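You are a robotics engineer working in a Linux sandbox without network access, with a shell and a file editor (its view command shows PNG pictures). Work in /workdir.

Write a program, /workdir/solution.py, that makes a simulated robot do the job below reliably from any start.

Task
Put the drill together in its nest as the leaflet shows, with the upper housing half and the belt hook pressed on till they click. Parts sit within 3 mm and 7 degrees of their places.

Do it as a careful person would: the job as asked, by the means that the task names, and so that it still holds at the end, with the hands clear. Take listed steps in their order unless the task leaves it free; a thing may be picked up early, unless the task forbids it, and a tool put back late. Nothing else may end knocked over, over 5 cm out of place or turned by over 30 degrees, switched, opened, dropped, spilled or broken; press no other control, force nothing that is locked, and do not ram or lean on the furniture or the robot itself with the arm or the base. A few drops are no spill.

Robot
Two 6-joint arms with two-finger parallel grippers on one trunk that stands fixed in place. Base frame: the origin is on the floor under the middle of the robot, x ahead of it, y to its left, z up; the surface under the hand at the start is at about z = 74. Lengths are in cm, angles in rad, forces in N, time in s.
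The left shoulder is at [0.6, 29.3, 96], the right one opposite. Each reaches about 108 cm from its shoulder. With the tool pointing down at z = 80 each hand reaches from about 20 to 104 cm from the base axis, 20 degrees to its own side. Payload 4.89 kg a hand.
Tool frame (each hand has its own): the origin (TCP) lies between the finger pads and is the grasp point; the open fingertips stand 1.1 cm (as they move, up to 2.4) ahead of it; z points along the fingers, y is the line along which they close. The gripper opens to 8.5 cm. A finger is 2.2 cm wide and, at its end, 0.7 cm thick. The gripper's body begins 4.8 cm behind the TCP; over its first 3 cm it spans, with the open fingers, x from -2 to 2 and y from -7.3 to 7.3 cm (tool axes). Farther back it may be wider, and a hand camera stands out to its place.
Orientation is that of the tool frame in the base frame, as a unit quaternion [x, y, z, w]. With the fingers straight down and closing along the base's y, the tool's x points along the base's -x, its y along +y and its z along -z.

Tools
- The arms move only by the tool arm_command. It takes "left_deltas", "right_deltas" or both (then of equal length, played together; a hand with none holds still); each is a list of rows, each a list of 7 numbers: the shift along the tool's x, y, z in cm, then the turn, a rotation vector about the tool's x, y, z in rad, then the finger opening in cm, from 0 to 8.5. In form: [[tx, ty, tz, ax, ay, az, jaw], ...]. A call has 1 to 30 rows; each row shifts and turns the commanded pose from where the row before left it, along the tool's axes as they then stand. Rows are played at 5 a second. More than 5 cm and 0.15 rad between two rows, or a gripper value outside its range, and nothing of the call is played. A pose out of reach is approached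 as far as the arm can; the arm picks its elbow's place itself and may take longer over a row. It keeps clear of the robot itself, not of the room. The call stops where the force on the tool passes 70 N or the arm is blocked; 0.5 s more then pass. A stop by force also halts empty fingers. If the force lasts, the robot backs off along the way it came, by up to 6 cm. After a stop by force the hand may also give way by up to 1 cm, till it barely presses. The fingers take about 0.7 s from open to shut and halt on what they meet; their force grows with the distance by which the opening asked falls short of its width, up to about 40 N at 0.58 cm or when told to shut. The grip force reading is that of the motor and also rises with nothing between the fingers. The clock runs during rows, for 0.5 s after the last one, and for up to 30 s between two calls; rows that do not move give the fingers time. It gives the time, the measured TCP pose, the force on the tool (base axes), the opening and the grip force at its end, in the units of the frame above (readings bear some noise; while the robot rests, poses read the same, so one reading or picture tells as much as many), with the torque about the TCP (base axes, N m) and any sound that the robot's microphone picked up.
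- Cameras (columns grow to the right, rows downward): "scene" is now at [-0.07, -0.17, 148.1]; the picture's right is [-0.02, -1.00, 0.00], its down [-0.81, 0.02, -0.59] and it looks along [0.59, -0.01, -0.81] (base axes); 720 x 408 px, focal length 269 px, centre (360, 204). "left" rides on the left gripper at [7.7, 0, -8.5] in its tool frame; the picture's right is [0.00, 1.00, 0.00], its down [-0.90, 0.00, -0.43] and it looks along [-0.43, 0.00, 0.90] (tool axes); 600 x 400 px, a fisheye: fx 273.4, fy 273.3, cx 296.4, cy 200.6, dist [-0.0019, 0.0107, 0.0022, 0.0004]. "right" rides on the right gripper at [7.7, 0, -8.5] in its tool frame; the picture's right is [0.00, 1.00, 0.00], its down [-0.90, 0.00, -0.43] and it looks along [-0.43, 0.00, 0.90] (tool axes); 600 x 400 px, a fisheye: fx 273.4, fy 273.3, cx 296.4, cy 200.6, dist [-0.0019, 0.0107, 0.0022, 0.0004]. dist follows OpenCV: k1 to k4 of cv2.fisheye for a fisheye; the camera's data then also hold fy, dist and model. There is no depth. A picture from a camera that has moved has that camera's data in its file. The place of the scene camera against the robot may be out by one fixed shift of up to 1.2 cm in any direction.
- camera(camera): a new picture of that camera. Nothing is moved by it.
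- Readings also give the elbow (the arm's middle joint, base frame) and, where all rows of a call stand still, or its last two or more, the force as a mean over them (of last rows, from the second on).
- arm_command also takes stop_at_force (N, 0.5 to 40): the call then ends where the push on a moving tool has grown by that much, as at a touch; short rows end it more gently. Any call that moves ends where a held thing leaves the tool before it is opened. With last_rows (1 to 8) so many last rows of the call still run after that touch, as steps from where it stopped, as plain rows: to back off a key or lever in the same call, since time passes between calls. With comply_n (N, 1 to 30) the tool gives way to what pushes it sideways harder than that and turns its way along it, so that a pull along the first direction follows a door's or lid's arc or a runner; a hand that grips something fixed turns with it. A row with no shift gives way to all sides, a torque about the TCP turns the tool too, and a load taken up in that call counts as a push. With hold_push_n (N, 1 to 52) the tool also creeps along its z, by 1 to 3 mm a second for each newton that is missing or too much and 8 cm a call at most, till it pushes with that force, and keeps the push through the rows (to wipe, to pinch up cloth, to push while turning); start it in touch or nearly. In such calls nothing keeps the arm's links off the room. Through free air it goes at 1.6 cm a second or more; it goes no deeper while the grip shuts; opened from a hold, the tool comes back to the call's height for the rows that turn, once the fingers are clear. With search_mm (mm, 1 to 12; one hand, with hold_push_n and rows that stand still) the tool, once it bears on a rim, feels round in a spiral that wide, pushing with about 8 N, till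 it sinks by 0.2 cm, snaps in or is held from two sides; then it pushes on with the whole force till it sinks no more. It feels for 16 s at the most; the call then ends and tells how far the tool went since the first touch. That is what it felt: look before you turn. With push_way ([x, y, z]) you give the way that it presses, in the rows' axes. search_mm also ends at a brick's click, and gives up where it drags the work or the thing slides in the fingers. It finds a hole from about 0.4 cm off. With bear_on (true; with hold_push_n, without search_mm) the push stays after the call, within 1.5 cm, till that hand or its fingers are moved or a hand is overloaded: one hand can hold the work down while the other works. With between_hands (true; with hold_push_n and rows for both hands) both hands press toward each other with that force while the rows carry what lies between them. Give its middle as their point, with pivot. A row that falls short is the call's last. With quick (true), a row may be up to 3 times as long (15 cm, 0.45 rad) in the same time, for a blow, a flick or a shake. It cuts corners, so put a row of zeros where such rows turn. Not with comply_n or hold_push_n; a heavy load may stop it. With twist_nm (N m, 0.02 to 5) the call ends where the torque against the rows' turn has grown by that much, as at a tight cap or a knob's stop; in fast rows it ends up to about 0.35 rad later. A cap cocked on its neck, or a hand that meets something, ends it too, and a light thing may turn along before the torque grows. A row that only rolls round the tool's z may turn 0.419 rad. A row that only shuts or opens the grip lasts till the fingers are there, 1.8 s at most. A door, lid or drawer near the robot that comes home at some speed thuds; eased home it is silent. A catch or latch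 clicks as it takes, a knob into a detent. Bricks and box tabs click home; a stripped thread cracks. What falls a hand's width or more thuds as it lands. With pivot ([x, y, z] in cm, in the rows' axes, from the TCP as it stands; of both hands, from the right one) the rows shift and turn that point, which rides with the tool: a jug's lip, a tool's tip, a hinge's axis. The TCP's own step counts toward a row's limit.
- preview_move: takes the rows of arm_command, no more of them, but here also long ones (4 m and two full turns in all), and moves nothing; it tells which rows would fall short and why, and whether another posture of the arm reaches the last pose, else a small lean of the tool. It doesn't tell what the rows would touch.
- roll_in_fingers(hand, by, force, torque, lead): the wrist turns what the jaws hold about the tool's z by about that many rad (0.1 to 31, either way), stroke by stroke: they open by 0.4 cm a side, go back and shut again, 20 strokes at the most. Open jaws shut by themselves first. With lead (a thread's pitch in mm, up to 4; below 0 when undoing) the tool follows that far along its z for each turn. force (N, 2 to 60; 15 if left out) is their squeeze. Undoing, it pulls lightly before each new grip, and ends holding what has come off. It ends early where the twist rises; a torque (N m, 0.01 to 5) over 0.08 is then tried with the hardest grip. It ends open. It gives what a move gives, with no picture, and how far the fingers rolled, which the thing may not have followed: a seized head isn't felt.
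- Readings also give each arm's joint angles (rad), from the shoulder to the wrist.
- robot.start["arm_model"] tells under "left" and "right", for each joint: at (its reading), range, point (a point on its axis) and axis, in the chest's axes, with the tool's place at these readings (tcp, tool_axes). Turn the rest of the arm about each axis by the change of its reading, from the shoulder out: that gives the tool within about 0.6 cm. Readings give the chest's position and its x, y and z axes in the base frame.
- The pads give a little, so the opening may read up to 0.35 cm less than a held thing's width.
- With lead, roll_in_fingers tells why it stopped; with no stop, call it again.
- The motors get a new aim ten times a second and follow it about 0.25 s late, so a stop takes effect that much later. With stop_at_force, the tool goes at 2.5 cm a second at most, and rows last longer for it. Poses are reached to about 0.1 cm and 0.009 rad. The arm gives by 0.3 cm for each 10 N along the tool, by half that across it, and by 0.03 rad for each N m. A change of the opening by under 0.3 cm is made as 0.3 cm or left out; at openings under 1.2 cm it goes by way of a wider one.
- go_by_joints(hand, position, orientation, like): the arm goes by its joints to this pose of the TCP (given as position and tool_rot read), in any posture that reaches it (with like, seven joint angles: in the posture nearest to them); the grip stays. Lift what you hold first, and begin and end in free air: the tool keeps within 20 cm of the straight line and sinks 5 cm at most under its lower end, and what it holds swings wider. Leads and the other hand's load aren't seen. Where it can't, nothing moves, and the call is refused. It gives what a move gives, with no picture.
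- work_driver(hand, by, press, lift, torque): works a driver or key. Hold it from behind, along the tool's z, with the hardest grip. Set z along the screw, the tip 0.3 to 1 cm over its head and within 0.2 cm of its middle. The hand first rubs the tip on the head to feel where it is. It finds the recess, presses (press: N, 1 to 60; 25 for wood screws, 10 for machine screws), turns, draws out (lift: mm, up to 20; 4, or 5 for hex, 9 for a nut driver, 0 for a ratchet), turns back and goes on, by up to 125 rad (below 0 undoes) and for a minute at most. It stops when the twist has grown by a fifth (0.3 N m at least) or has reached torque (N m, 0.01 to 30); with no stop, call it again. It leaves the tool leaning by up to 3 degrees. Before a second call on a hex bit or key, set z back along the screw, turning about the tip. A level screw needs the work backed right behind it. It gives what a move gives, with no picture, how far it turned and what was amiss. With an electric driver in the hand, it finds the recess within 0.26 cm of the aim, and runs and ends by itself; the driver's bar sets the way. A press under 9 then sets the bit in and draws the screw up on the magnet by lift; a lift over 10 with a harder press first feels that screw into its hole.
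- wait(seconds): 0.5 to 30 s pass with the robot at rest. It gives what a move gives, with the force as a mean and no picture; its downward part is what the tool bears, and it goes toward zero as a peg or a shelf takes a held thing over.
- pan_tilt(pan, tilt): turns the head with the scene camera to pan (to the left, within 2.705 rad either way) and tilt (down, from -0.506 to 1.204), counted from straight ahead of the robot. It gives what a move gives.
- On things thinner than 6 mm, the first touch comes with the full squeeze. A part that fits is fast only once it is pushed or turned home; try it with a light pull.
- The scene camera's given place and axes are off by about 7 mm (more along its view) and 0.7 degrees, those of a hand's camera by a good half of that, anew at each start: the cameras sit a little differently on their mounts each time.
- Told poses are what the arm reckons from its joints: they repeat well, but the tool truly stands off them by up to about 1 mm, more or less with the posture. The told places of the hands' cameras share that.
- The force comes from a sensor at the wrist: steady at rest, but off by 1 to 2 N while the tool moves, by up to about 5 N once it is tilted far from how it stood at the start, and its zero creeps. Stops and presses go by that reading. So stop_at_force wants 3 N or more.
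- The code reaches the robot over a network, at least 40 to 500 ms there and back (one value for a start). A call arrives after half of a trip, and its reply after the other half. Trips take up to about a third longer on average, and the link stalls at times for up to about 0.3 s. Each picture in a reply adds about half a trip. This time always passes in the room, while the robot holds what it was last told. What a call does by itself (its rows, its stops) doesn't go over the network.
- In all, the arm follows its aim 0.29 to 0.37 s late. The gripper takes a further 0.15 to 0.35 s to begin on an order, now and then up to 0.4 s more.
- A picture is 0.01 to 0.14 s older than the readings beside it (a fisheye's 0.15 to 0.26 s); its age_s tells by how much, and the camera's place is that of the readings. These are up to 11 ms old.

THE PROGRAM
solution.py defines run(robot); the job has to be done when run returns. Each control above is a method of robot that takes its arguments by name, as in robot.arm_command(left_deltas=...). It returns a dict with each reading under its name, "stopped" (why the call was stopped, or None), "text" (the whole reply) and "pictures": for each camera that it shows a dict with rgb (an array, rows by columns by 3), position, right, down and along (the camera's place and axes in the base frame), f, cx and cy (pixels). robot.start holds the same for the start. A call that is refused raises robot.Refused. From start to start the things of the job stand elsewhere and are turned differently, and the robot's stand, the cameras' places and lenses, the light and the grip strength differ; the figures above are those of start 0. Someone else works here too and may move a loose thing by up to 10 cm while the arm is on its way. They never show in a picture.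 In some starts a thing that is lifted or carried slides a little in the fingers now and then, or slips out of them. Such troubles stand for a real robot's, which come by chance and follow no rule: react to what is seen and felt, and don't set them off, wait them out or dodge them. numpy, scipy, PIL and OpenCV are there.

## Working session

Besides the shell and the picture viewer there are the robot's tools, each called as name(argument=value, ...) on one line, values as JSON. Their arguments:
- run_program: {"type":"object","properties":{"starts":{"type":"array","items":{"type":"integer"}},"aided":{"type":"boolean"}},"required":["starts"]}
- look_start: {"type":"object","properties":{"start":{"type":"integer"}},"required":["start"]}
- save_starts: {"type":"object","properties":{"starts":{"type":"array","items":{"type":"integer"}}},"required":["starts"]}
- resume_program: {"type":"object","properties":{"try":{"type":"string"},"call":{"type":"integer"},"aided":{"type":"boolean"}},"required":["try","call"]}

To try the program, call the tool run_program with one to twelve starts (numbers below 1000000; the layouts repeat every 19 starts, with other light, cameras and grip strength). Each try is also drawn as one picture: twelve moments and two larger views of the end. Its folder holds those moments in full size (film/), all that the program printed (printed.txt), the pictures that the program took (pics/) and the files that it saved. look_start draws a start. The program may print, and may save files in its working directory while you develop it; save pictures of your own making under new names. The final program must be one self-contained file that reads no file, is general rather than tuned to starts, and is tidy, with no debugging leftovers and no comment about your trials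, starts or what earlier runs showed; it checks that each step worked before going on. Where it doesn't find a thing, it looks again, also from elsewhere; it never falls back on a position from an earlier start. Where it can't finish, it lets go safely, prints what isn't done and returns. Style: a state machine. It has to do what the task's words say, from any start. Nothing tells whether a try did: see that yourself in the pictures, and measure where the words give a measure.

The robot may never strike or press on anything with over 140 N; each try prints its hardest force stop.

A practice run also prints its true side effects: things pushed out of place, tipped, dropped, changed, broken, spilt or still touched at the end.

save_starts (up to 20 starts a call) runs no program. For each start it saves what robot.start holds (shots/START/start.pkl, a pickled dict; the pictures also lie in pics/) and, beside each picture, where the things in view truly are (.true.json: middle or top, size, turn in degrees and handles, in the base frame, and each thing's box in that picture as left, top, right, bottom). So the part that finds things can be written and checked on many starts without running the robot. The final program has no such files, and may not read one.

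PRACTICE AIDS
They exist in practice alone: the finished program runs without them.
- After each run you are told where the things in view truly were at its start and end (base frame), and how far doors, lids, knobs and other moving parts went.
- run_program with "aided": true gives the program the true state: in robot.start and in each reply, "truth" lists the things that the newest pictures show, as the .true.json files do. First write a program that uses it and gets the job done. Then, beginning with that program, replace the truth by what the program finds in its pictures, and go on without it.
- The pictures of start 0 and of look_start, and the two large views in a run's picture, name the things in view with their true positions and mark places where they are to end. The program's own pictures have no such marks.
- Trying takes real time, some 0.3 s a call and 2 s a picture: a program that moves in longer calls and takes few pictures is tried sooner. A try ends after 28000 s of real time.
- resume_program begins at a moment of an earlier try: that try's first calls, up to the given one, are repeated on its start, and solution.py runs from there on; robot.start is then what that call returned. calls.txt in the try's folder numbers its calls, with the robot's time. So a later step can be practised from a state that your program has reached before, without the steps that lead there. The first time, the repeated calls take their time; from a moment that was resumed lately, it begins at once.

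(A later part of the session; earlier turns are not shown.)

```bash
cd /workdir; cat src/c_vision.py src/d_search.py
```

```text
# ----------------------------------------------------------------------------
# Pictures, and fitting shapes to their edges.
# ----------------------------------------------------------------------------

TOOL_IN_CAMERA = inverse(pose_of((7.7, 0, -8.5), np.array(
    [[0, 1, 0], unit([-0.9022, 0, -0.4313]), unit([-0.4313, 0, 0.9022])]).T))
OPPONENT = np.float32([[0.33, 0.34, 0.33], [0.6, -0.6, 0], [0.3, 0.3, -0.6]])


class Mount:
    """Where a hand's camera truly sits, relative to where it is told to be, and the
    small shift that makes this arm's readings agree with the other's."""

    def __init__(self):
        self.pose = np.eye(4)
        self.bias = np.zeros(3)
        self.rays = None


class View:
    """One picture of a hand's fisheye camera."""

    def __init__(self, picture, mount, opening, loads=()):
        self.rgb, self.mount, self.opening, self.loads = picture["rgb"], mount, opening, list(loads)
        u, _, vt = np.linalg.svd(np.array([picture[k] for k in ("right", "down", "along")]))
        self.reading = pose_of(picture["position"], (u @ vt).T)
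        self.focal = np.float32([picture["f"], picture.get("fy", picture["f"])])
        self.centre = np.float32([picture["cx"], picture["cy"]])
        self.distortion = np.float32(picture.get("dist", np.zeros(4)))
        self.cache = {}

    @property
    def told(self):
        return shift(*self.mount.bias) @ self.reading

    @property
    def tool(self):
        return self.told @ TOOL_IN_CAMERA

    @property
    def camera(self):
        return self.told @ self.mount.pose

    @property
    def eye(self):
        return self.camera[:3, 3]

    def image_of(self, local):
        """The pixels of points given in the camera's frame."""
        off_axis = np.hypot(local[..., 0], local[..., 1]) + 1e-9
        angle = np.arctan2(off_axis, local[..., 2])
        k, square = self.distortion, angle * angle
        bent = angle * (1 + square * (k[0] + square * (k[1] + square * (k[2] + square * k[3]))))
        return local[..., :2] * (bent / off_axis)[..., None] * self.focal + self.centre

    def pixels(self, points):
        return self.image_of(carry(inverse(self.camera), points))

    def local_rays(self):
        """The direction of each pixel in the camera's frame."""
        if self.mount.rays is None:
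            flat = (np.indices(self.rgb.shape[1::-1]).T - self.centre) / self.focal
            bent = np.linalg.norm(flat, axis=-1, keepdims=True) + 1e-9
            angle, k = bent, self.distortion
            for _ in range(6):
                square = angle * angle
                angle = bent / (1 + square * (k[0] + square * (k[1] + square * (k[2] + square * k[3]))))
            self.mount.rays = np.float32(np.concatenate([flat / bent * np.sin(angle), np.cos(angle)], -1))
        return self.mount.rays

    @staticmethod
    def sample(image, pixels, blend=cv2.INTER_LINEAR):
        """The image's values at an array of pixels; 0 outside the image."""
        flat = pixels.reshape(-1, 2).astype(np.float32)
        count = len(flat)
        grid = np.zeros((count // 512 + 1, 512, 2), np.float32)
        grid.reshape(-1, 2)[:count] = flat
        values = cv2.remap(image, grid, None, blend)
        return values.reshape(-1, *image.shape[2:])[:count].reshape(pixels.shape[:-1] + image.shape[2:])

    def remembered(self, key, make):
        if key not in self.cache:
            self.cache[key] = make()
        return self.cache[key]

    def lit(self):
        """The mask of pixels within the lens's circle."""
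        def make():
            mask = np.zeros(self.rgb.shape[:2], np.uint8)
            cv2.circle(mask, tuple(int(c) for c in self.centre), 296, 1, -1)
            mask[:2] = mask[-2:] = mask[:, :2] = mask[:, -2:] = 0
            return mask
        return self.remembered("lit", make)

    def outline(self, solids, pose, grow):
        """The mask of pixels that the solids cover."""
        mask = np.zeros(self.rgb.shape[:2], np.uint8)
        for solid in solids:
            ends = np.array([e[:2] for e in solid.edges])
            points = np.concatenate([ends[:, 0] + t * (ends[:, 1] - ends[:, 0]) for t in (0, 0.5, 1)])
            pixels = self.pixels(carry(pose, points)).clip(-2000, 2000)
            cv2.fillConvexPoly(mask, cv2.convexHull(np.int32(pixels * 8)), 1, shift=3)
        return cv2.dilate(mask, np.ones((2 * grow + 1,) * 2, np.uint8))

    def free(self):
        """The mask of pixels that the hand does not cover."""
        def make():
            return self.lit() & (1 - self.outline(hand_solids(self.opening), self.tool, 2))
        return self.remembered(("free", self.mount.pose.round(2).tobytes()), make)

    def gradients(self, blur):
        """The gradients of brightness and of two colour differences, along u and v."""
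        def make():
            image = cv2.GaussianBlur(self.rgb.astype(np.float32) @ OPPONENT.T, (0, 0), blur)
            return [cv2.Scharr(image, -1, *way) / 32 for way in ((1, 0), (0, 1))]
        return self.remembered(("gradients", blur), make)

    def edge_fields(self):
        """The cosine and sine of twice the gradient's direction, fading off the edges."""
        def make():
            gu, gv = self.gradients(0.7)
            cos, sin = (gu * gu - gv * gv).sum(2), 2 * (gu * gv).sum(2)
            ridge = cv2.dilate(np.hypot(cos, sin), np.ones((3, 3), np.uint8)) + 16
            return cos / ridge, sin / ridge
        return self.remembered("edges", make)

    def edge_strength(self, pixels, normals, blur):
        """How strong an edge across the given normals is at the pixels."""
        gu, gv = (self.sample(g, pixels) for g in self.gradients(blur))
        nu, nv = normals[..., :1].astype(np.float32), normals[..., 1:].astype(np.float32)
        across, along = gu * nu + gv * nv, gv * nu - gu * nv
        return np.sqrt((across * across - along * along).sum(-1).clip(0))


class Body:
    """A shape at a pose in the base frame, or in the tool frame if it is held."""

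    def __init__(self, shape, pose, held=False, name=None):
        self.shape, self.pose, self.held, self.name = shape, np.array(pose), held, name

    def pose_in(self, view):
        return view.tool @ self.pose if self.held else self.pose

    @property
    def position(self):
        return self.pose[:3, 3]

    @property
    def middle(self):
        return carry(self.pose, self.shape.middle)

    def lowest(self):
        return carry(self.pose, self.shape.corners)[:, 2].min()


def unhidden(view, points, others):
    """Which points in the base frame none of the other bodies hides in the view."""
    clear = np.ones(len(points), bool)
    eye = view.eye
    sight = unit(points - eye)
    for other in others:
        pose = other.pose_in(view)
        towards = pose[:3, 3] - eye
        near = clear & (np.linalg.norm(np.cross(sight, towards), axis=1) < other.shape.radius)
        if near.any():
            back = inverse(pose)
            clear[near] = ~other.shape.hides(carry(back, points[near]), carry(back, eye))
    return clear


def edges_in_view(view, body, others=()):
    """The indices of the body's edge points that the view shows."""
    pose = body.pose_in(view)
    seen = body.shape.edges_seen(carry(inverse(pose), view.eye))
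    points = carry(pose, body.shape.points[seen])
    mask = view.lit() if body.name == "fingers" else view.free()
    inside = view.sample(mask, view.pixels(points), cv2.INTER_NEAREST) > 0
    seen, points = seen[inside], points[inside]
    return seen[unhidden(view, points, [o for o in others if o is not body])]


def edge_geometry(view, pose, shape, seen):
    """For edge points: their places, pixels, normals in the picture, and the
    gradient in space of their pixel along that normal."""
    points = carry(pose, shape.points[seen])
    moved = view.pixels(points + np.vstack([np.zeros(3), 0.01 * np.eye(3)])[:, None])
    slopes = (moved[1:] - moved[0]) / 0.01
    tangents = np.einsum("nk,knj->nj", shape.tangents[seen] @ pose[:3, :3].T, slopes)
    normals = unit(tangents)[:, ::-1] * [1, -1]
    return points, moved[0], normals, np.einsum("knj,nj->nk", slopes, normals)


def edge_offsets(view, pixels, normals, reach):
    """How far along each normal the likeliest edge lies, and how sure that is."""
    blur = 0.7 if reach < 5 else 1.2
    step = max(0.5, reach / 12)
    along = np.arange(-reach - step, reach + 1.5 * step, step)
    strength = view.edge_strength(pixels[:, None] + along[:, None] * normals[:, None],
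                                  normals[:, None], blur)
    before, middle, after = strength[:, :-2], strength[:, 1:-1], strength[:, 2:]
    peak = (middle >= before) & (middle > after)
    merit = peak * middle / (middle + 12) * np.exp(-(along[1:-1] / reach) ** 2)
    best = merit.argmax(1)
    rows = np.arange(len(best))
    a, b, c = before[rows, best], middle[rows, best], after[rows, best]
    offsets = along[1:-1][best] + step * 0.5 * (a - c) / np.minimum(a - 2 * b + c, -1e-6)
    return offsets, peak[rows, best] * b * b / (b * b + 25)


def fit(views, bodies, leeways, reaches=(4, 3, 2, 2, 1.5), others=(), mounts=(), priors=None):
    """Move the bodies, and the given camera mounts, till their edges lie on those in
    the views. leeways and priors tell how far each body may be from which pose."""
    priors = priors or [b.pose.copy() for b in bodies]
    spread = np.concatenate(list(leeways) + [leeway(0.6, 0.6, 0.7, 0.7)] * len(mounts))
    stiffness = 1 / np.maximum(spread, 1e-5) ** 2
    seen = {}
    for round_, reach in enumerate(reaches):
        rows, misses, weights = [], [], []
        for (i, body), (j, view) in itertools.product(enumerate(bodies), enumerate(views)):
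            if round_ % 3 == 0:
                seen[i, j] = edges_in_view(view, body, list(others) + list(bodies))
            if len(seen[i, j]) < 4:
                continue
            pose = body.pose_in(view)
            points, pixels, normals, slopes = edge_geometry(view, pose, body.shape, seen[i, j])
            offsets, sure = edge_offsets(view, pixels, normals, reach)
            row = np.zeros((len(points), len(spread)))
            frame = view.tool[:3, :3] if body.held else np.eye(3)
            row[:, 6 * i:6 * i + 6] = np.c_[slopes @ frame, np.cross(points - pose[:3, 3], slopes) @ frame]
            if view.mount in mounts:
                k = 6 * (len(bodies) + list(mounts).index(view.mount))
                frame = view.told[:3, :3]
                row[:, k:k + 6] = -np.c_[slopes @ frame, np.cross(points - view.eye, slopes) @ frame]
            rows.append(row)
            misses.append(offsets)
            weights.append(sure * 0.5)
        if not rows:
            return
        rows, misses, weights = np.vstack(rows), np.concatenate(misses), np.concatenate(weights)
        drift = np.concatenate([step_between(p, b.pose) for p, b in zip(priors, bodies)]
                               + [step_between(np.eye(4), m.pose) for m in mounts])
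        step = np.zeros(len(spread))
        for scale in (0.7 * reach, 0.4 * reach, 0.3 * reach):
            weight = weights / (1 + ((misses - rows @ step) / scale) ** 2) ** 2
            step = np.linalg.solve((rows.T * weight) @ rows + np.diag(stiffness),
                                   rows.T @ (weight * misses) - stiffness * drift)
        for thing, change in zip(list(bodies) + list(mounts), step.reshape(-1, 6)):
            thing.pose = nudged(thing.pose, change)

# ----------------------------------------------------------------------------
# Searching the pictures for things.
# ----------------------------------------------------------------------------

# Colours relative to the mat on the table, as logarithms: brightness and its spread,
# red over green, green over blue, and the spreads of saturation and of hue.
COLOURS = {
    "table": (-0.05, 0.2, 0.0, 0.0, 0.018, 0.018),
    "glow": (-0.3, 0.3, 0.08, 0.07, 0.07, 0.025),
    "plate": (0.12, 0.23, 0.06, 0.06, 0.022, 0.022),
    "cream": (0.42, 0.27, 0.1, 0.16, 0.04, 0.02),
    "paper": (0.55, 0.25, 0.08, 0.11, 0.05, 0.03),
    "white": (0.52, 0.24, 0.08, 0.09, 0.035, 0.022),
    "metal": (-0.08, 0.38, 0.07, 0.06, 0.03, 0.024),
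    "black": (-0.85, 0.24, 0.06, 0.05, 0.03, 0.028),
    "dark": (-0.72, 0.22, -0.01, 0.03, 0.07, 0.07),
    "yellow": (0.17, 0.3, 0.13, 0.38, 0.17, 0.04),
    "gold": (-0.4, 0.3, -0.05, -0.1, 0.3, 0.12),
    "blue": (-0.15, 0.24, -0.36, -0.35, 0.16, 0.06),
    "green": (-0.48, 0.35, -0.36, 0.3, 0.22, 0.11),
    "ember": (-0.15, 0.26, 0.8, 0.58, 0.28, 0.1),
    "red": (-0.35, 0.26, 1.12, 0.16, 0.33, 0.07),
    "orange": (-0.25, 0.45, 0.49, 1.35, 0.55, 0.13),
}


def likelihood(tints, colour):
    """The logarithm of how likely each pixel's tint is for a colour."""
    light, light_spread, a, b, along, across = COLOURS[colour]
    u, v = map(float, unit((a + 1e-6, b)))
    da, db = tints[1] - a, tints[2] - b
    square = (((tints[0] - light) / light_spread) ** 2 + ((da * u + db * v) / along) ** 2
              + ((db * u - da * v) / across) ** 2)
    return -5 * np.log1p(square / 7) - float(np.log(light_spread * along * across))


def grown(image, pixels):
    return cv2.dilate(image, np.ones((2 * pixels + 1,) * 2, np.uint8))


class Backdrop:
    """What a view would show if only the known bodies were there. A wary one leaves
    out the leaflet, whose pictures look like the parts."""

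    def __init__(self, view, bodies, wary=True):
        self.view = view
        faces, planes, colours = self.draw(bodies)
        rays = view.local_rays() @ np.float32(view.camera[:3, :3].T)
        planes = np.float32(np.c_[planes[:, :3], planes[:, :3] @ view.eye + planes[:, 3]])[faces]
        slopes = np.minimum(np.einsum("ijk,ijk->ij", planes[..., :3], rays), -1e-3)
        self.ranges = -planes[..., 3] / slopes * view.free()
        names, labels = np.unique(colours, return_inverse=True)
        masks = {name: np.uint8(labels == i)[faces] for i, name in enumerate(names)}
        masks["glow"] = masks["table"] & grown(masks.get("orange", masks["table"] * 0), 30)
        mat = (masks["table"] & view.free() > 0) & (self.ranges < 1.8 * (view.eye[2] - TABLE))
        logs = np.log(cv2.GaussianBlur(np.float32(view.rgb), (0, 0), 0.6) + 10)
        logs -= np.median(logs[mat if mat.sum() > 500 else view.free() > 0][::7], axis=0)
        self.tints = logs.mean(2), logs[..., 0] - logs[..., 1], logs[..., 1] - logs[..., 2]
        self.plain = np.float32(view.free() & (1 - grown(masks.get("paper", masks["table"] * 0) * wary, 6)))
        self.seams = np.float32(grown(faces, 2) != cv2.erode(faces, np.ones((5, 5), np.uint8)))
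        self.busy = cv2.GaussianBlur(np.hypot(*view.edge_fields()) ** 2 * (1 - self.seams), (0, 0), 2)
        self.expected = np.full(faces.shape, -1, np.float32)
        for name in COLOURS:
            usual = grown(masks[name], 2) * (1.2 - 2 * self.busy).clip(0, 1) if name in masks else 0
            self.expected = np.maximum(self.expected, likelihood(self.tints, name) - 3 * (1 - usual))

    def draw(self, bodies):
        """The image of face numbers, with each face's plane and colour."""
        view, found = self.view, []
        for body in bodies:
            shape, pose = body.shape, body.pose_in(view)
            points = carry(pose, shape.face_points)
            pixels = np.int32(view.pixels(points).clip(-2000, 2000) * 8)
            planes = shape.face_planes @ inverse(pose)
            for i in np.flatnonzero(planes @ np.r_[view.eye, 1] > 0):
                span = slice(*shape.face_starts[i:i + 2])
                found.append((points[span, 2].max() + 0.1 * planes[i, 2], pixels[span], planes[i],
                              shape.face_colours[i]))
        found.sort(key=lambda face: face[0])
        faces = np.zeros(view.rgb.shape[:2], np.uint16)
        for number, face in enumerate(found, 1):
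            cv2.fillPoly(faces, [face[1]], number, shift=3)
        return faces, np.array([np.r_[UP, -TABLE]] + [f[2] for f in found]), ["table"] + [f[3] for f in found]

    def hints(self, colour, window=np.s_[:, :]):
        """From -1 to 1: how much better a colour explains each pixel than the backdrop."""
        odds = likelihood([t[window] for t in self.tints], colour)
        return np.tanh((odds - self.expected[window]) / 2.5) * self.plain[window]

    def edges(self, window=np.s_[:, :]):
        """The edges as two fields, the cosine and sine of twice their direction."""
        weights = self.plain[window] * (1 - 0.6 * self.seams[window])
        return [field[window] * weights for field in self.view.edge_fields()]


class Evidence:
    """The signs of a shape around a place in one view."""

    def __init__(self, backdrop, shape, place, reach):
        self.view, self.shape = backdrop.view, shape
        distance = np.linalg.norm(place - self.view.eye)
        self.scale = self.view.focal[0] / distance
        half = 1.3 * self.scale * reach + 4
        size = np.array(self.view.rgb.shape[1::-1])
        middle = self.view.pixels(place)
        self.low = np.int32(middle - half).clip(0, size - 8)
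        high = np.int32(middle + half).clip(self.low + 8, size)
        window = np.s_[self.low[1]:high[1], self.low[0]:high[0]]
        self.maps = backdrop.edges(window) + [backdrop.hints(c, window) for c in shape.colours]
        self.ranges = np.pad((backdrop.ranges * backdrop.plain)[window][1:-1, 1:-1], 1)
        self.blurred = functools.lru_cache(maxsize=2)(self.blur)

    def blur(self, blur):
        """The maps, blurred by a length in space; edges keep their height."""
        sigma = max(blur * self.scale, 0.6)
        maps = np.array([cv2.GaussianBlur(m, (0, 0), sigma) for m in self.maps])
        maps[:2] *= np.hypot(sigma, 0.9) / 0.9
        maps[:2] /= np.maximum(np.hypot(*maps[:2]), 1)
        return maps.reshape(len(maps), -1)

    def measure(self, poses, marks, blur):
        """For each pose: the colour signs and the area in sight, the edge signs and
        the length of edge in sight, and the whole area."""
        local = np.float32(inverse(self.view.camera) @ poses)
        maps, looked_up = self.blurred(blur), []
        for rows in marks:
            points = carry(local, rows[..., :3])
            pixels = self.view.image_of(points)
            cells = np.int32(pixels + 0.5 - self.low).clip(0, np.array(self.ranges.shape[::-1]) - 1)
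            cells = cells[..., 1] * self.ranges.shape[1] + cells[..., 0]
            distances = np.sqrt(np.einsum("...k,...k", points, points))
            looked_up.append((pixels, cells, distances < self.ranges.ravel()[cells] + 0.3 + 2 * blur))
        (_, skin, skin_shown), (starts, edge, edge_shown), (ends, _, _) = looked_up
        areas, lengths = marks[0][..., 3] * skin_shown, marks[1][..., 3] * edge_shown
        du, dv = np.moveaxis(ends - starts, -1, 0)
        along = (maps[0][edge] * (dv * dv - du * du) - maps[1][edge] * 2 * du * dv) / (du * du + dv * dv + 1e-9)
        colour = maps[2 + np.int32(marks[0][..., 4]), skin]
        sums = colour * areas, areas, along * lengths, lengths, marks[0][..., 3]
        return np.array([s.sum(-1) for s in sums])

    def roughly(self, poses, blur):
        sights = np.einsum("nji,nj->ni", poses[:, :3, :3], self.view.eye - poses[:, :3, 3]) - self.shape.middle
        keys, which = np.unique(np.int8(np.round(4 * unit(sights))), axis=0, return_inverse=True)
        marks = zip(*(self.shape.marks_towards(tuple(key)) for key in keys))
        return self.measure(poses, [np.array(rows)[which.ravel()] for rows in marks], blur)

    def exactly(self, pose):
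        marks = self.shape.marks(carry(inverse(pose), self.view.eye))
        return self.measure(pose[None], [rows[None] for rows in marks], 0.0)[:, 0]


class Match:
    """How well a pose of a shape agrees with the evidence."""

    def __init__(self, pose, evidence):
        self.pose = pose
        weights = unit([e.scale for e in evidence]) ** 2
        sums = weights @ np.array([e.exactly(pose) for e in evidence])
        self.merit = merit(evidence[0].shape, sums)
        colour, area, edges, length, whole = sums
        self.share = area / (whole + 0.01)
        self.quality = 0.5 * colour / (area + 0.3) + edges / (length + 1)


def merit(shape, sums):
    colour, _, edges, length, _ = sums
    return colour + (0.3 + 0.04 * shape.radius) * (edges - 0.15 * length)


def nudged_all(poses, steps):
    moved = poses.copy()
    moved[:, :3, 3] += steps[:, :3]
    moved[:, :3, :3] = spin(steps[:, 3:]) @ poses[:, :3, :3]
    return moved


def best_distinct(shape, poses, merits, count, distance):
    """The best poses that differ from each other."""
    corners = carry(poses, shape.middle + (shape.high - shape.low) / 2 * np.array([[1, 1, 1], [1, -1, -1], [-1, 1, -1]]))
    left, chosen = np.argsort(-merits), []
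    while len(left) and len(chosen) < count:
        chosen.append(left[0])
        left = left[np.linalg.norm(corners[left] - corners[left[0]], axis=2).max(1) > distance]
    return poses[chosen]


def coarseness(shape):
    return 0.17 + 0.03 * np.linalg.norm(shape.high - shape.low)


def locate(shape, guesses, backdrops, others, freedom):
    """The best match of a shape near the guessed poses. freedom tells how far its
    height and lean may be from the guesses."""
    middles = carry(guesses, shape.middle[None])[:, 0]
    place = middles.mean(0)
    radius = np.linalg.norm(shape.high - shape.low) / 2
    reach = radius + np.linalg.norm(middles - place, axis=1).max() + 0.5
    evidence = [Evidence(b, shape, place, reach) for b in backdrops]
    weights = unit([e.scale for e in evidence]) ** 2

    def merits(poses, blur):
        return np.concatenate([
            sum(w * merit(shape, e.roughly(poses[i:i + 1500], blur)) for w, e in zip(weights, evidence))
            for i in range(0, len(poses), 1500)])

    random = np.random.default_rng(0)
    blur, poses = coarseness(shape), guesses
    for count in (16, 8, 4):
        poses = best_distinct(shape, poses, merits(poses, blur), count, 2.5 * blur)
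        spread = np.minimum(freedom, 1.2 * blur * np.repeat([1, 1.2 / radius], 3))
        for _ in range(3):
            steps = random.normal(size=(len(poses), 36, 6)) * spread
            tried = merits(nudged_all(np.repeat(poses, 36, 0), steps.reshape(-1, 6)), blur)
            best = np.argsort(-tried.reshape(-1, 36), axis=1)[:, :5, None]
            poses = nudged_all(poses, np.take_along_axis(steps, best, 1).mean(1))
            poses[:, 2, 3] += (TABLE - 0.1 - carry(poses, shape.corners)[..., 2].min(1)).clip(0)
        blur /= 2
    matches = []
    for pose in best_distinct(shape, poses, merits(poses, blur), 3, 4 * blur):
        body = Body(shape, pose)
        first = np.clip(3 * blur * max(e.scale for e in evidence), 3, 12)
        fit([b.view for b in backdrops], [body], [np.minimum(freedom, leeway(4 * blur, 4 * blur, 6, 6))],
            np.geomspace(first, 1.5, 6), others)
        matches.append(Match(body.pose, evidence))
    return max(matches, key=lambda match: match.merit)


def likely_places(shape, backdrops, plane, count):
    """Where on a plane over the bench the colours and edges of a shape gather."""
    size = np.sort(shape.high - shape.low)[1:].prod() ** 0.5
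    cell = 0.25 + size / 30
    grid = carry(plane, np.stack(np.meshgrid(*(np.arange(*span, cell) for span in BENCH), [0]), -1)[:, :, 0])
    total, weight = 0.0, 1e-6
    for backdrop in backdrops:
        view = backdrop.view
        signs = np.max([backdrop.hints(c) for c in shape.colours], axis=0).clip(0)
        signs += backdrop.busy
        pixels, distances = view.pixels(grid), np.linalg.norm(grid - view.eye, axis=2)
        shown = view.sample(backdrop.ranges * backdrop.plain, pixels, cv2.INTER_NEAREST) > distances - 0.5
        total += view.sample(cv2.GaussianBlur(signs, (0, 0), 1), pixels) * shown / distances ** 3
        weight += shown / distances ** 3
    near, far = (cv2.GaussianBlur(total / weight, (0, 0), share * size / cell) for share in (0.3, 0.8))
    signs = np.float32(near - far)
    peaks = np.argwhere(signs == grown(signs, int(0.5 * size / cell) + 1))
    return [grid[i, j] for i, j in peaks[np.argsort(-signs[tuple(peaks.T)])[:count]]]
```

```bash
cd /workdir; cat src/e_arms.py src/f_parts.py
```

```text
# ----------------------------------------------------------------------------
# The arms: reach, clearance and moves.
# ----------------------------------------------------------------------------

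CRUISE = TABLE + 7.5    # Nothing that lies or stands loose on the table is higher.
DOWN = pose_of(rotation=np.diag([-1.0, 1.0, -1.0]))
OPEN = 8.5


class Setback(Exception):
    """Something did not go as planned."""


def gap(a, b, most):
    """The clearance between two bodies, up to `most`."""
    if np.linalg.norm(a.position - b.position) > a.shape.radius + b.shape.radius + most:
        return most
    relative = inverse(b.pose) @ a.pose
    most = b.shape.gap_to(carry(relative, a.shape.probes), most)
    return a.shape.gap_to(carry(inverse(relative), b.shape.probes), most)


def clearance(body, obstacles, most):
    """The clearance of a body from the table and the obstacles, up to `most`."""
    least = min(most, body.lowest() - TABLE)
    for obstacle in obstacles:
        if least <= 0:
            break
        least = gap(body, obstacle, least)
    return least


def hand_at(pose, opening):
    return Body(hand_shape(round(opening, 1)), pose)


class Posture:
    """How an arm stands for a pose of its tool, with the elbow up."""

    UPPER, FORE, WRIST, TOOL, OFFSET = 42.5, 39.2, 10.0, 24.2, 13.4

    def __init__(self, side, pose):
        base = np.array([6.0, 42.0 * side, 96.0])
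        wrist = pose[:3, 3] - self.TOOL * pose[:3, 2]
        distance = max(np.linalg.norm((wrist - base)[:2]), self.OFFSET)
        self.pan = heading(wrist - base) + side * np.degrees(np.arcsin(self.OFFSET / distance))
        outward, across = turn("z", self.pan)[:3, :2].T
        link = unit(np.cross(pose[:3, 2], across))
        knuckle = wrist - self.WRIST * link
        span = np.hypot((knuckle - base) @ outward, knuckle[2] - base[2])
        cos = (span ** 2 - self.UPPER ** 2 - self.FORE ** 2) / (2 * self.UPPER * self.FORE)
        self.bend = np.degrees(np.arccos(np.clip(cos, -1, 1)))
        self.roll = np.degrees(np.arctan2(-link @ pose[:3, 1], -link @ pose[:3, 0]))
        self.joints = np.array([wrist, knuckle, knuckle + side * 12.7 * across])
        self.possible = distance > 28 and 16 < self.bend < 150 and abs(self.roll) < 168


class Arm:
    """One arm with its gripper and camera. Poses are those that the camera tells."""

    def __init__(self, robot, name, readings):
        self.robot, self.name, self.readings = robot, name, readings
        self.side = 1 if name == "left" else -1
        self.mount = Mount()
        self.offset = np.zeros(6)
        self.jaw = OPEN
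        self.load = None
        self.clicked = False

    def reading(self, key):
        return np.array(self.readings[f"{self.name}_{key}"], float)

    def told_pose(self):
        return pose_of(self.reading("position"),
                       Rotation.from_quat(self.reading("tool_rot")).as_matrix())

    @property
    def pose(self):
        return shift(*self.mount.bias) @ nudged(self.told_pose(), self.offset)

    @property
    def width(self):
        return float(np.clip(self.reading("grip_width"), 0, OPEN))

    @property
    def force(self):
        return self.reading("ft_force")

    def view_of(self, picture):
        view = View(picture, self.mount, self.width, [self.load] if self.load else [])
        self.offset = step_between(self.told_pose(), view.reading @ TOOL_IN_CAMERA)
        return view

    def look(self):
        return self.view_of(self.robot.camera(camera=self.name)["pictures"][self.name])

    def posture(self, pose):
        return Posture(self.side, pose)

    def play(self, rows, **options):
        """Play rows of shift and turn; tells why they were stopped, if they were."""
        rows = [[float(v) for v in row] + [float(self.jaw)] for row in rows]
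        for first in range(0, len(rows), 30):
            reply = self.robot.arm_command(**{f"{self.name}_deltas": rows[first:first + 30]}, **options)
            self.readings.update(reply)
            self.clicked |= any(sound in str(reply.get("heard")) for sound in ("snap", "click"))
            if reply["stopped"]:
                return reply["stopped"]
        return None

    def move(self, *waypoints, stride=4.5, rest=2, **options):
        """Go straight from waypoint to waypoint."""
        rows, here = [], self.pose
        for waypoint in waypoints:
            distance, angle = apart(here, waypoint)
            for pose in between(here, waypoint, int(max(distance / stride, angle / 8)) + 1):
                rows.append(step_between(np.eye(4), inverse(here) @ pose))
                here = pose
        return self.play(rows + [np.zeros(6)] * rest, **options)

    def settle(self, target):
        """Creep up on a target close by. The arm moves in steps of about 1 mm and half
        a degree, so the demands are eased from try to try."""
        for ease in (1.0, 1.2, 1.4, 1.7, 2.0):
            step = step_between(self.pose, target)
            if np.linalg.norm(step[:2]) < 0.04 * ease and abs(step[3:]).max() < 0.004 * ease:
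                return
            self.move(nudged(self.pose, 0.7 * step), rest=1)

    def push(self, force, rows, **options):
        """Bear down with a force for some rows."""
        self.play([np.zeros(6)] * rows, hold_push_n=force, push_way=(-self.pose[2, :3]).tolist(), **options)

    def set_jaw(self, opening):
        self.jaw = float(np.clip(opening, 0, OPEN))
        self.play([np.zeros(6)] * 4)

    def bodies_at(self, pose):
        """The hand and its load at a pose of the tool."""
        bodies = [hand_at(pose, max(self.width, self.jaw))]
        return bodies + ([Body(self.load.shape, pose @ self.load.pose)] if self.load else [])

    def ease(self, pose):
        """0 for a pose that the arm takes at ease, less for one at the end of its reach."""
        posture = self.posture(pose)
        if not posture.possible:
            return -np.inf
        return -0.02 * max(0, 45 - posture.bend) - 0.001 * abs(posture.roll) - 0.001 * abs(posture.pan)

    def stands_clear(self, pose, obstacles):
        posture = self.posture(pose)
        return posture.possible and all(
            o.shape.gap_to(carry(inverse(o.pose), posture.joints), 8) >= 8 for o in obstacles)

    def can_be_at(self, pose, obstacles, margin):
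        return (self.stands_clear(pose, obstacles)
                and all(clearance(b, obstacles, margin) >= margin for b in self.bodies_at(pose)))

    def lift_needed(self, pose, floor):
        """How far a pose has to rise for hand and load to be above a height."""
        lowest = min(body.lowest() for body in self.bodies_at(pose))
        return max(0.0, floor - lowest)

    def routes(self, start, target):
        """Ways to a target, the shortest first: up, across and down again."""
        for floor in (CRUISE, CRUISE + 5, CRUISE + 11, CRUISE + 21):
            first, last = (shift(z=self.lift_needed(p, floor)) @ p for p in (start, target))
            middle = shift(*(first[:3, 3] + last[:3, 3]) / 2)
            halves = sum(self.posture(p).roll for p in (first, last)) / 2
            across = [[]]
            for back in (0, 12):
                place = shift(x=-back) @ middle @ DOWN
                place = place @ turn("z", self.posture(place).roll - halves)
                across.append([shift(z=self.lift_needed(place, floor)) @ place])
            for via in across:
                yield [first, *via, last, target]

    def route_to(self, target, obstacles):
        start = self.pose
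        for route in self.routes(start, target):
            poses = [route[0]]
            for a, b in zip(route[:-2], route[1:-1]):
                distance, angle = apart(a, b)
                poses += between(a, b, int(max(distance / 2.5, angle / 12)) + 1)
            rolls = [self.posture(p).roll for p in poses]
            if abs(np.diff(rolls)).max() < 60 and all(self.can_be_at(p, obstacles, 0.8) for p in poses[1:]):
                return route
        return None

    def travel(self, target, obstacles):
        route = self.route_to(target, obstacles)
        if route is None:
            raise Setback(f"the {self.name} arm has no free way")
        stopped = self.move(*route)
        if stopped or apart(self.pose, target)[0] > 1.0:
            raise Setback(f"the {self.name} arm did not arrive: {stopped}")
# ----------------------------------------------------------------------------
# The parts, and what is known of the table.
# ----------------------------------------------------------------------------

SAME = np.eye(4)
HOUSING_IN_NEST = shift(-0.835, 0.465, 4.8)


class Handle:
    """A box within a part, by whose opposite faces it can be taken. axes names the
    directions in which the fingers may close, and final those that do for putting it in;
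    cost tells how poor a hold it gives."""

    def __init__(self, xs, ys, zs, axes, final="", yaw=0.0, cost=0.0):
        self.pose = shift(*np.mean([xs, ys, zs], axis=1)) @ turn("z", yaw)
        self.half = np.ptp([xs, ys, zs], axis=1) / 2
        self.axes, self.final, self.cost = axes, final, cost


class Part(Body):
    """A part of the drill. Its axes are those of the housing once it is put in.
    goal: its place in the housing; travel: how far it goes down into that place;
    rests: other ways in which it can lie; twins: half turns that leave it the same;
    proud: how far it stands above its place until it is pressed home, at its press_spot;
    drop: how far above its place it is let go, as the fingers meet the rim."""

    def __init__(self, name, shape, goal=(0, 0, 0), travel=0.0, handles=(), rests=(), twins="",
                 proud=0.0, press_spot=None, drop=0.0):
        super().__init__(shape, SAME, name=name)
        self.goal, self.travel, self.handles = shift(*goal), travel, handles
        self.proud, self.press_spot, self.drop = proud, press_spot, drop
        self.rests = [SAME, *rests]
        self.twins = [SAME, *(turn(axis, 180) for axis in twins)]
        self.found = self.seated = self.clicked = False
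        self.last_seen = None
        self.tries = 0

    def lost(self, place):
        self.found, self.seated, self.last_seen = False, False, place

    @property
    def small(self):
        return self.shape.radius < 5

    def off_from(self, pose, other):
        """The distance and the angle between two poses of this part."""
        return min((apart(pose @ twin, other) for twin in self.twins), key=lambda off: off[1])

    def lies_at(self, pose):
        """Take a measured pose. The drive unit is round, so its roll is left out."""
        if self.name == "drive unit":
            across = unit(np.cross(UP, pose[:3, 0]))
            pose = pose_of(pose[:3, 3], np.c_[pose[:3, 0], across, np.cross(pose[:3, 0], across)])
        self.pose, self.found = pose, True
        self.pose = shift(z=max(0.0, TABLE - self.lowest())) @ pose


def drill_parts():
    """The parts in the order of the leaflet."""
    sides = [turn("x", 90), turn("y", 90)]
    grip = about(2.13, -1.31), about(0.9, -1.63)
    return [
        Part("lower housing half", lower_half_shape(), (0, 0, 0), 4.0,
             [Handle(*grip, (-0.9, 0), "x", "x", yaw=-13)]),
        Part("drive unit", drive_shape(), (5.5, 6.87, -0.05), 2.6,
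             [Handle(about(1.1, x), about(radius), (-0.6, 0.0), "y", final, cost=0.9 * (abs(x) - 2))
              for x, radius, final in ((-2, 2.25, "y"), (-3, 2.25, "y"), (-4.2, 2.25, ""), (4.6, 2.1, ""))],
             drop=1.0),
        Part("speed trigger", trigger_shape(), (0.445, 1.64, 0), 1.0,
             [Handle((-2.25, -0.22), about(1.32), about(0.93), "yz", "y"),
              Handle((-2.25, 2.2), (-0.66, 1.05), about(0.45), "x")],
             [turn("x", 90), turn("x", -90), turn("x", 180), turn("y", -90)]),
        Part("motor controller", controller_shape(), (-1.635, -2.76, 0.07), 1.0,
             [Handle(about(1.0), about(1.7), about(0.88), "xyz", "x")], sides + [turn("x", 180)], "z"),
        Part("terminal block", terminal_shape(), (-0.575, -8.755, 0), 1.4,
             [Handle(about(1.76), about(0.63), about(1.37), "xyz", "y")], sides, "xyz"),
        Part("lamp module", lamp_shape(), (2.915, -8.45, 0), 1.0,
             [Handle(about(0.53), about(0.675), about(0.92), "xyz", "y")], sides, "xyz"),
        Part("gear selector", selector_shape(), (1.845, 9.86, 0), 0.9,
             [Handle(about(1.175), (-0.45, 0), about(0.85), "xz", "x"),
              Handle(about(0.56), about(0.45), about(0.28), "y")],
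             sides + [turn("x", -90), turn("x", -130)], "y"),
        Part("reversing bar", bar_shape(), (-0.385, 3.93, 0), 2.8,
             [Handle(about(0.49), about(0.29), (1.0, 2.74), "xy", "x"),
              Handle(about(0.49), about(0.29), (-2.74, -1.0), "xy", "x")], sides, "xyz"),
        Part("upper housing half", upper_half_shape(), (0, 0, 0), 2.9,
             [Handle(*grip, (0, 1.1), "x", "x", yaw=-13)], proud=0.3, press_spot=(-1.1, -0.4, 2.3)),
        Part("belt hook", hook_shape(), (0.105, -6.78, 4.7), 0.6,
             [Handle(about(0.84), (-2.86, -1.38), (-0.7, 0.6), "xz", "x"),
              Handle(about(0.7), about(2.86), about(0.3), "y")],
             [turn("y", 90), turn("y", -90), turn("x", 180)], proud=0.45, press_spot=(0, -2.12, 0.6))]


def lying(shape, rest, floor):
    """The pose of a shape that lies on a floor with its middle over the origin."""
    pose = rest @ shift(*-shape.middle)
    return shift(z=floor - carry(pose, shape.corners)[:, 2].min()) @ pose


def guesses_near(shape, rests, place, floor, spread, yaws=(-180, 180)):
    """Poses on a grid around a place, in each rest and turned every way."""
    step = 1.5 * coarseness(shape)
    offsets = step * np.arange(-np.ceil(spread / step), np.ceil(spread / step) + 1)
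    turns = np.arange(*yaws, np.degrees(2 * step / np.linalg.norm(shape.high - shape.low)))
    poses = np.array([turn("z", a) @ lying(shape, rest, floor) for rest in rests for a in turns])
    places = np.array([shift(place[0] + x, place[1] + y) for x in offsets for y in offsets
                       if np.hypot(x, y) < spread + step / 2])
    return (places[:, None] @ poses).reshape(-1, 4, 4)


class Scene:
    """The fixtures, the leaflet and the parts, as far as they have been seen."""

    def __init__(self):
        self.fixture = Part("nest", fixture_shape())
        self.leaflet = Part("leaflet", leaflet_shape())
        self.parts = drill_parts()
        self.lower, *self.inner, self.upper, self.hook = self.parts

    def goal_of(self, part):
        housing = self.fixture.pose @ HOUSING_IN_NEST if part is self.lower else self.lower.pose
        return housing @ part.goal

    def bodies(self, *but):
        return [b for b in (self.fixture, self.leaflet, *self.parts) if b.found and b not in but]

    def loose(self, *but):
        return [p for p in self.parts if p.found and not p.seated and p not in but]

    def floor_at(self, part, place):
        """The height of the table, the plate or the housing under a place."""
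        if self.lower.found and part is not self.lower and part.small:
            local = carry(inverse(self.lower.pose), place) * (1, 1, 0) - 0.5 * UP
            if self.lower.shape.gap_to(local[None], 1) < 0:
                return self.lower.position[2] - 0.6
        local = carry(inverse(self.fixture.pose), place)
        for xs, ys, top, _ in PLATES:
            if xs[0] < local[0] < xs[1] and ys[0] < local[1] < ys[1]:
                return TABLE + top + CHAMFER
        return TABLE

    @staticmethod
    def showing(backdrops, place, count):
        """The backdrops of the views that show a place best."""
        points = place + np.vstack([np.eye(3), -np.eye(3)[:2]])

        def worth(backdrop):
            view = backdrop.view
            distances = np.linalg.norm(points - view.eye, axis=1)
            ranges = view.sample(backdrop.ranges * backdrop.plain, view.pixels(points), cv2.INTER_NEAREST)
            return ((ranges > distances - 0.5) / distances).mean()
        return [b for b in sorted(backdrops, key=worth, reverse=True)[:count] if worth(b) > 0]

    def match_at(self, part, place, spread, backdrops):
        """The best match of a part that lies about a place. Lying flat counts as
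        likelier than leaning on something."""
        shape, others = part.shape, self.bodies(part)
        guesses = guesses_near(shape, part.rests, place, self.floor_at(part, place), spread)
        leaning = locate(shape, guesses, backdrops, others, leeway(9, 0.5, 10, 90))
        if not part.small:
            return leaning
        place = carry(leaning.pose, shape.middle)
        guesses = guesses_near(shape, part.rests, place, self.floor_at(part, place), 0.5)
        flat = locate(shape, guesses, backdrops, others, leeway(9, 0.12, 0.3, 90))
        alike = part.off_from(flat.pose, leaning.pose)[1] < 25
        if flat.merit < leaning.merit - 0.1 * abs(leaning.merit) * alike:
            return leaning
        flat.pose = shift(z=self.floor_at(part, place) - Body(shape, flat.pose).lowest()) @ flat.pose
        return flat

    def backdrops(self, part, views, wary=False):
        return [Backdrop(view, self.bodies(part) + view.loads, wary) for view in views]

    def search(self, part, views):
        """Matches of a part anywhere in the views, the best first."""
        backdrops = self.backdrops(part, views, wary=True)
        size = part.shape.high - part.shape.low
        plane = shift(z=min(size.min() / 2, 2) + 0.6) @ self.fixture.pose
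        places = likely_places(part.shape, backdrops, plane, 8 if part.small else 3)
        if part.last_seen is not None:
            floor = self.floor_at(part, part.last_seen)
            if floor > TABLE + 1:
                places += likely_places(part.shape, backdrops, shift(z=floor - TABLE - 0.6) @ plane, 4)
        matches = [self.match_at(part, place, 0.4 + 0.17 * size.max(), best)
                   for place in places if (best := self.showing(backdrops, place, 3))]
        return sorted((m for m in matches if m.quality > 0.15), key=lambda match: -match.merit)

    def review(self, views, *but):
        """Give up for lost the loose parts that the views do not show where they were."""
        for part in self.loose(*but):
            near = [view for view in views if np.linalg.norm(view.eye - part.middle) < 32]
            if near:
                match = self.match_of(part, part.pose, near)
                if match.share > 0.5 and match.quality < 0:
                    part.lost(part.middle)

    def find_fixture(self, views):
        guesses = guesses_near(self.fixture.shape, [SAME], (68, -10), TABLE, 42)
        return locate(self.fixture.shape, guesses, [Backdrop(view, []) for view in views], [],
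                      leeway(9, 0.3, 0.3, 90))

    def find_leaflet(self, views):
        """The leaflet stands behind the nest and faces it."""
        guesses = guesses_near(self.leaflet.shape, [SAME], (0, 29), 0, 24, (-40, 40))
        backdrops = [Backdrop(view, [self.fixture]) for view in views]
        return locate(self.leaflet.shape, self.fixture.pose @ guesses, backdrops, [self.fixture],
                      leeway(9, 0.1, 0.1, 90))

    def match_of(self, part, pose, views):
        """How well the views agree with a part at a pose."""
        middle = carry(pose, part.shape.middle)
        return Match(pose, [Evidence(backdrop, part.shape, middle, part.shape.radius + 1)
                            for backdrop in self.backdrops(part, views)])
```

```bash
cd /workdir; cat src/g_plans.py
```

```text
# ----------------------------------------------------------------------------
# Planning how to take a part and where to put it.
# ----------------------------------------------------------------------------

APPROACH = 2.5      # The last stretch to a part goes along the fingers.
ROOM_FOR_DRILL = Shape([box((-7, 14.5), (4, 10.5), (-5, 5), "orange"), box((-5, 5), (-10.5, 4), (-5, 5), "orange")],
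                       spacing=1.0, patch=1.0)
LET_GO = 0.7        # How much wider than a part the fingers open to let it go.


class Grip:
    """A pose of the tool in a part's frame, with the width between the pads and the
    middle of what they cover."""

    def __init__(self, pose, width, pinch, worth, final):
        self.pose, self.width, self.pinch, self.worth, self.final = pose, width, pinch, worth, final
        self.tips = carry(pose, [(x, y * (width / 2 + 1), finger_reach(width)) for x in (-1.1, 1.1) for y in (-1, 1)])


@functools.lru_cache(maxsize=None)
def grips_on(part):
    """The grips whose pads cover enough of a handle's faces."""
    grips = []
    for handle in part.handles:
        for name, sign, pitch in itertools.product(handle.axes, (1, -1), range(0, 360, 15)):
            axis = "xyz".index(name)
            closing, along = sign * np.eye(3)[axis], np.eye(3)[axis - 1]
            turned = pose_of(rotation=np.c_[np.cross(closing, along), closing, along]) @ turn("y", pitch)
            face = (np.indices((11, 11, 11)).reshape(3, -1).T - 5) / 5.5
            x, _, z = (face[face[:, axis] == 0] * handle.half @ turned[:3, :3]).T
            width, area = 2 * handle.half[axis], 4 * handle.half.prod() / handle.half[axis]
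            asides = (0, 0.4, -0.4, 0.7, -0.7, 1.0, -1.0) if part.small else (0,)
            for aside, tip in itertools.product(asides, np.arange(z.min(), z.max() + 0.5, 0.12)):
                held = (abs(x - aside) < 1.1) & (z < tip) & (z > tip - 3)
                if area * held.mean() > (0.07 if part.small else 0.9):
                    worth = np.log(min(area * held.mean(), 2.5)) - 0.5 * abs(aside) - 0.05 * abs(tip) - handle.cost
                    pose = handle.pose @ turned @ shift(aside, 0, tip - finger_reach(width))
                    pinch = carry(handle.pose @ turned, (x[held].mean(), 0, z[held].mean()))
                    grips.append(Grip(pose, width, pinch, worth, name in handle.final))
    return grips


class Plan:
    """An arm takes a part by a grip and brings it to a target pose."""

    def __init__(self, arm, part, grip, opening, target, final):
        self.arm, self.part, self.grip, self.opening = arm, part, grip, opening
        self.aim, self.target, self.final = target, target, final

    def tool_at_target(self):
        return self.target @ inverse(self.arm.load.pose)

    def height_left(self):
        return self.arm.pose[2, 3] - self.tool_at_target()[2, 3]


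class Planner:
    """Finds the plans that keep hands and parts clear of everything else."""

    def __init__(self, scene, arms):
        self.scene, self.arms = scene, arms

    @staticmethod
    def fits(arm, tools, opening, obstacles, margin):
        return (all(arm.stands_clear(tool, obstacles) for tool in (tools[0], shift(z=9) @ tools[0]))
                and all(clearance(hand_at(tool, opening), obstacles, margin) >= margin for tool in tools))

    def opening_for(self, arm, pose, grip, obstacles, margin):
        """The opening with which the arm can get at a part, if there is one."""
        tool = pose @ grip.pose
        before = tool @ shift(z=-APPROACH)
        if not self.fits(arm, [tool], grip.width, obstacles, min(margin, 0.12)):
            return None
        for extra in (1.6, 0.8):
            way = [tool @ shift(z=-margin), before, *(shift(z=z) @ p for p in (tool, before) for z in (2, 4.5))]
            if self.fits(arm, way, grip.width + extra, obstacles, margin):
                return grip.width + extra
        return None

    def can_put(self, arm, tool, grip, obstacles, margin):
        way = [shift(z=z) @ tool for z in (0, 1.5, 3.5, 6)]
        return self.fits(arm, way, grip.width + LET_GO, obstacles, margin)

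    def candidates(self, part, pose, target, final):
        """The grips that point downward at both ends of a move, the best first."""
        grips = [g for g in grips_on(part) if g.final or not final]
        poses, tips = np.array([g.pose for g in grips]), np.array([g.tips for g in grips])
        worth = np.array([g.worth for g in grips])
        for place, limit, cost in ((pose, 65, 0.012), (target, 32 if final else 65, 0.05 if final else 0.012)):
            tools = place @ poses
            lean = np.degrees(np.arccos(-tools[:, 2, 2].clip(-1, 1)))
            floor = Body(part.shape, place).lowest() - (0 if place is target else 0.5)
            if final and place is target and part.small:
                floor = max(floor, self.scene.lower.position[2])
            bad = (lean > limit) | (abs(tools[:, 2, 1]) > 0.55) | (carry(place, tips)[..., 2].min(1) < floor + 0.08)
            worth = np.where(bad, -np.inf, worth - cost * lean)
        return [(worth[i], grips[i]) for i in np.argsort(-worth) if np.isfinite(worth[i])]

    def best(self, part, pose, targets, final, obstacles):
        """The best plan that brings a part from a pose to one of the targets."""
        options = [(worth + arm.ease(pose @ grip.pose) + arm.ease(target @ grip.pose), arm, grip, target)
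                   for target in targets for worth, grip in self.candidates(part, pose, target, final)
                   for arm in self.arms]
        options = sorted((o for o in options if np.isfinite(o[0])), key=lambda o: -o[0])
        opening_for = functools.lru_cache(maxsize=None)(
            lambda arm, grip, margin: self.opening_for(arm, pose, grip, obstacles, margin))
        for margin, slack in ((0.4, 0.8), (0.15, 9)):
            for worth, arm, grip, target in options:
                if worth < options[0][0] - slack:
                    break
                if opening_for(arm, grip, margin) and self.can_put(arm, target @ grip.pose, grip, obstacles, 0.07):
                    return Plan(arm, part, grip, opening_for(arm, grip, margin), target, final)
        return None

    def direct(self, part, pose, obstacles):
        """A plan that puts a part straight into its place."""
        target = shift(z=part.drop) @ self.scene.goal_of(part)
        return self.best(part, pose, [target @ twin for twin in part.twins], True, obstacles)

    def room_for_drill(self):
        return Body(ROOM_FOR_DRILL, self.scene.fixture.pose @ HOUSING_IN_NEST)

    def free_spots(self, part, rest, obstacles):
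        """Poses on the bare table with room for the hand all round, the handiest first."""
        frame = self.scene.fixture.pose
        room = 4.5 if part.small else 3.0
        places = carry(frame, np.stack(np.meshgrid(*(np.arange(a + 9, b - 9, 3.0) for a, b in BENCH), [0]), -1))
        places = [p for p in places.reshape(-1, 3)
                  if all(np.isfinite(arm.ease(shift(*p[:2], TABLE + 2) @ DOWN)) for arm in self.arms)]
        places.sort(key=lambda p: np.linalg.norm(p[:2] - (50, 0)) + 0.4 * np.linalg.norm(p - part.position))
        for place in places:
            poses = [shift(*place[:2]) @ turn("z", yaw) @ lying(part.shape, rest, TABLE) for yaw in range(0, 360, 45)]
            poses = [p for p in poses
                     if all(gap(Body(part.shape, p), o, room) >= room for o in [*obstacles, self.room_for_drill()])]
            if poses:
                yield poses

    def aside(self, part, obstacles):
        """A plan that lays a part on a free spot, set upright or nearer to it if it can."""
        for rest in rests_towards_upright(part, part.pose):
            twins = [t for t in part.twins if (rest @ t)[2, :3] @ part.pose[2, :3] > -0.25]
            twins = {tuple((rest @ t)[2, :3].round() + 0): t for t in twins}.values()
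            for spots in itertools.islice(self.free_spots(part, rest, obstacles), 0, 12, 4):
                plan = self.best(part, part.pose, [s @ t for s in spots for t in twins], False, obstacles)
                if plan:
                    return plan
        return None

    def for_part(self, part, final, obstacles):
        return (final and self.direct(part, part.pose, obstacles)) or self.aside(part, obstacles)

    def blocker(self, part, final):
        """The loose part without which there would be a plan for this one."""
        near = sorted(self.scene.loose(part), key=lambda other: gap(part, other, 8))
        return next((other for other in near if gap(part, other, 8) < 8
                     and self.for_part(part, final, self.scene.bodies(part, other))), None)

    def spot_for_load(self, plan):
        """A free spot on which an arm can lay down what it holds."""
        arm, obstacles = plan.arm, self.scene.bodies()
        for rest in rests_towards_upright(plan.part, arm.pose @ arm.load.pose):
            for spots in itertools.islice(self.free_spots(plan.part, rest, obstacles), 8):
                for spot in sorted(spots, key=lambda s: -arm.ease(s @ inverse(arm.load.pose))):
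                    tool = spot @ inverse(arm.load.pose)
                    if (self.can_put(arm, tool, plan.grip, obstacles, 0.02)
                            and arm.route_to(shift(z=4) @ tool, obstacles)):
                        return spot
        return None


def rests_towards_upright(part, pose):
    """The rests that a part can be given in one move, the most upright first."""
    up = pose[2, :3]
    rests = [rest @ twin for rest in part.rests for twin in part.twins]
    if part.name == "drive unit":
        return [turn("y", -2.8)]
    upright = max(part.twins, key=lambda twin: twin[2, :3] @ up)
    near = sorted((r for r in rests if r[2, :3] @ up > -0.25),
                  key=lambda r: -(r[2, :3] @ upright[2, :3] + 0.3 * r[2, :3] @ up))
    return near[:1] + [r for r in near[1:] if r[2, :3] @ up > 0.85][:1]
```

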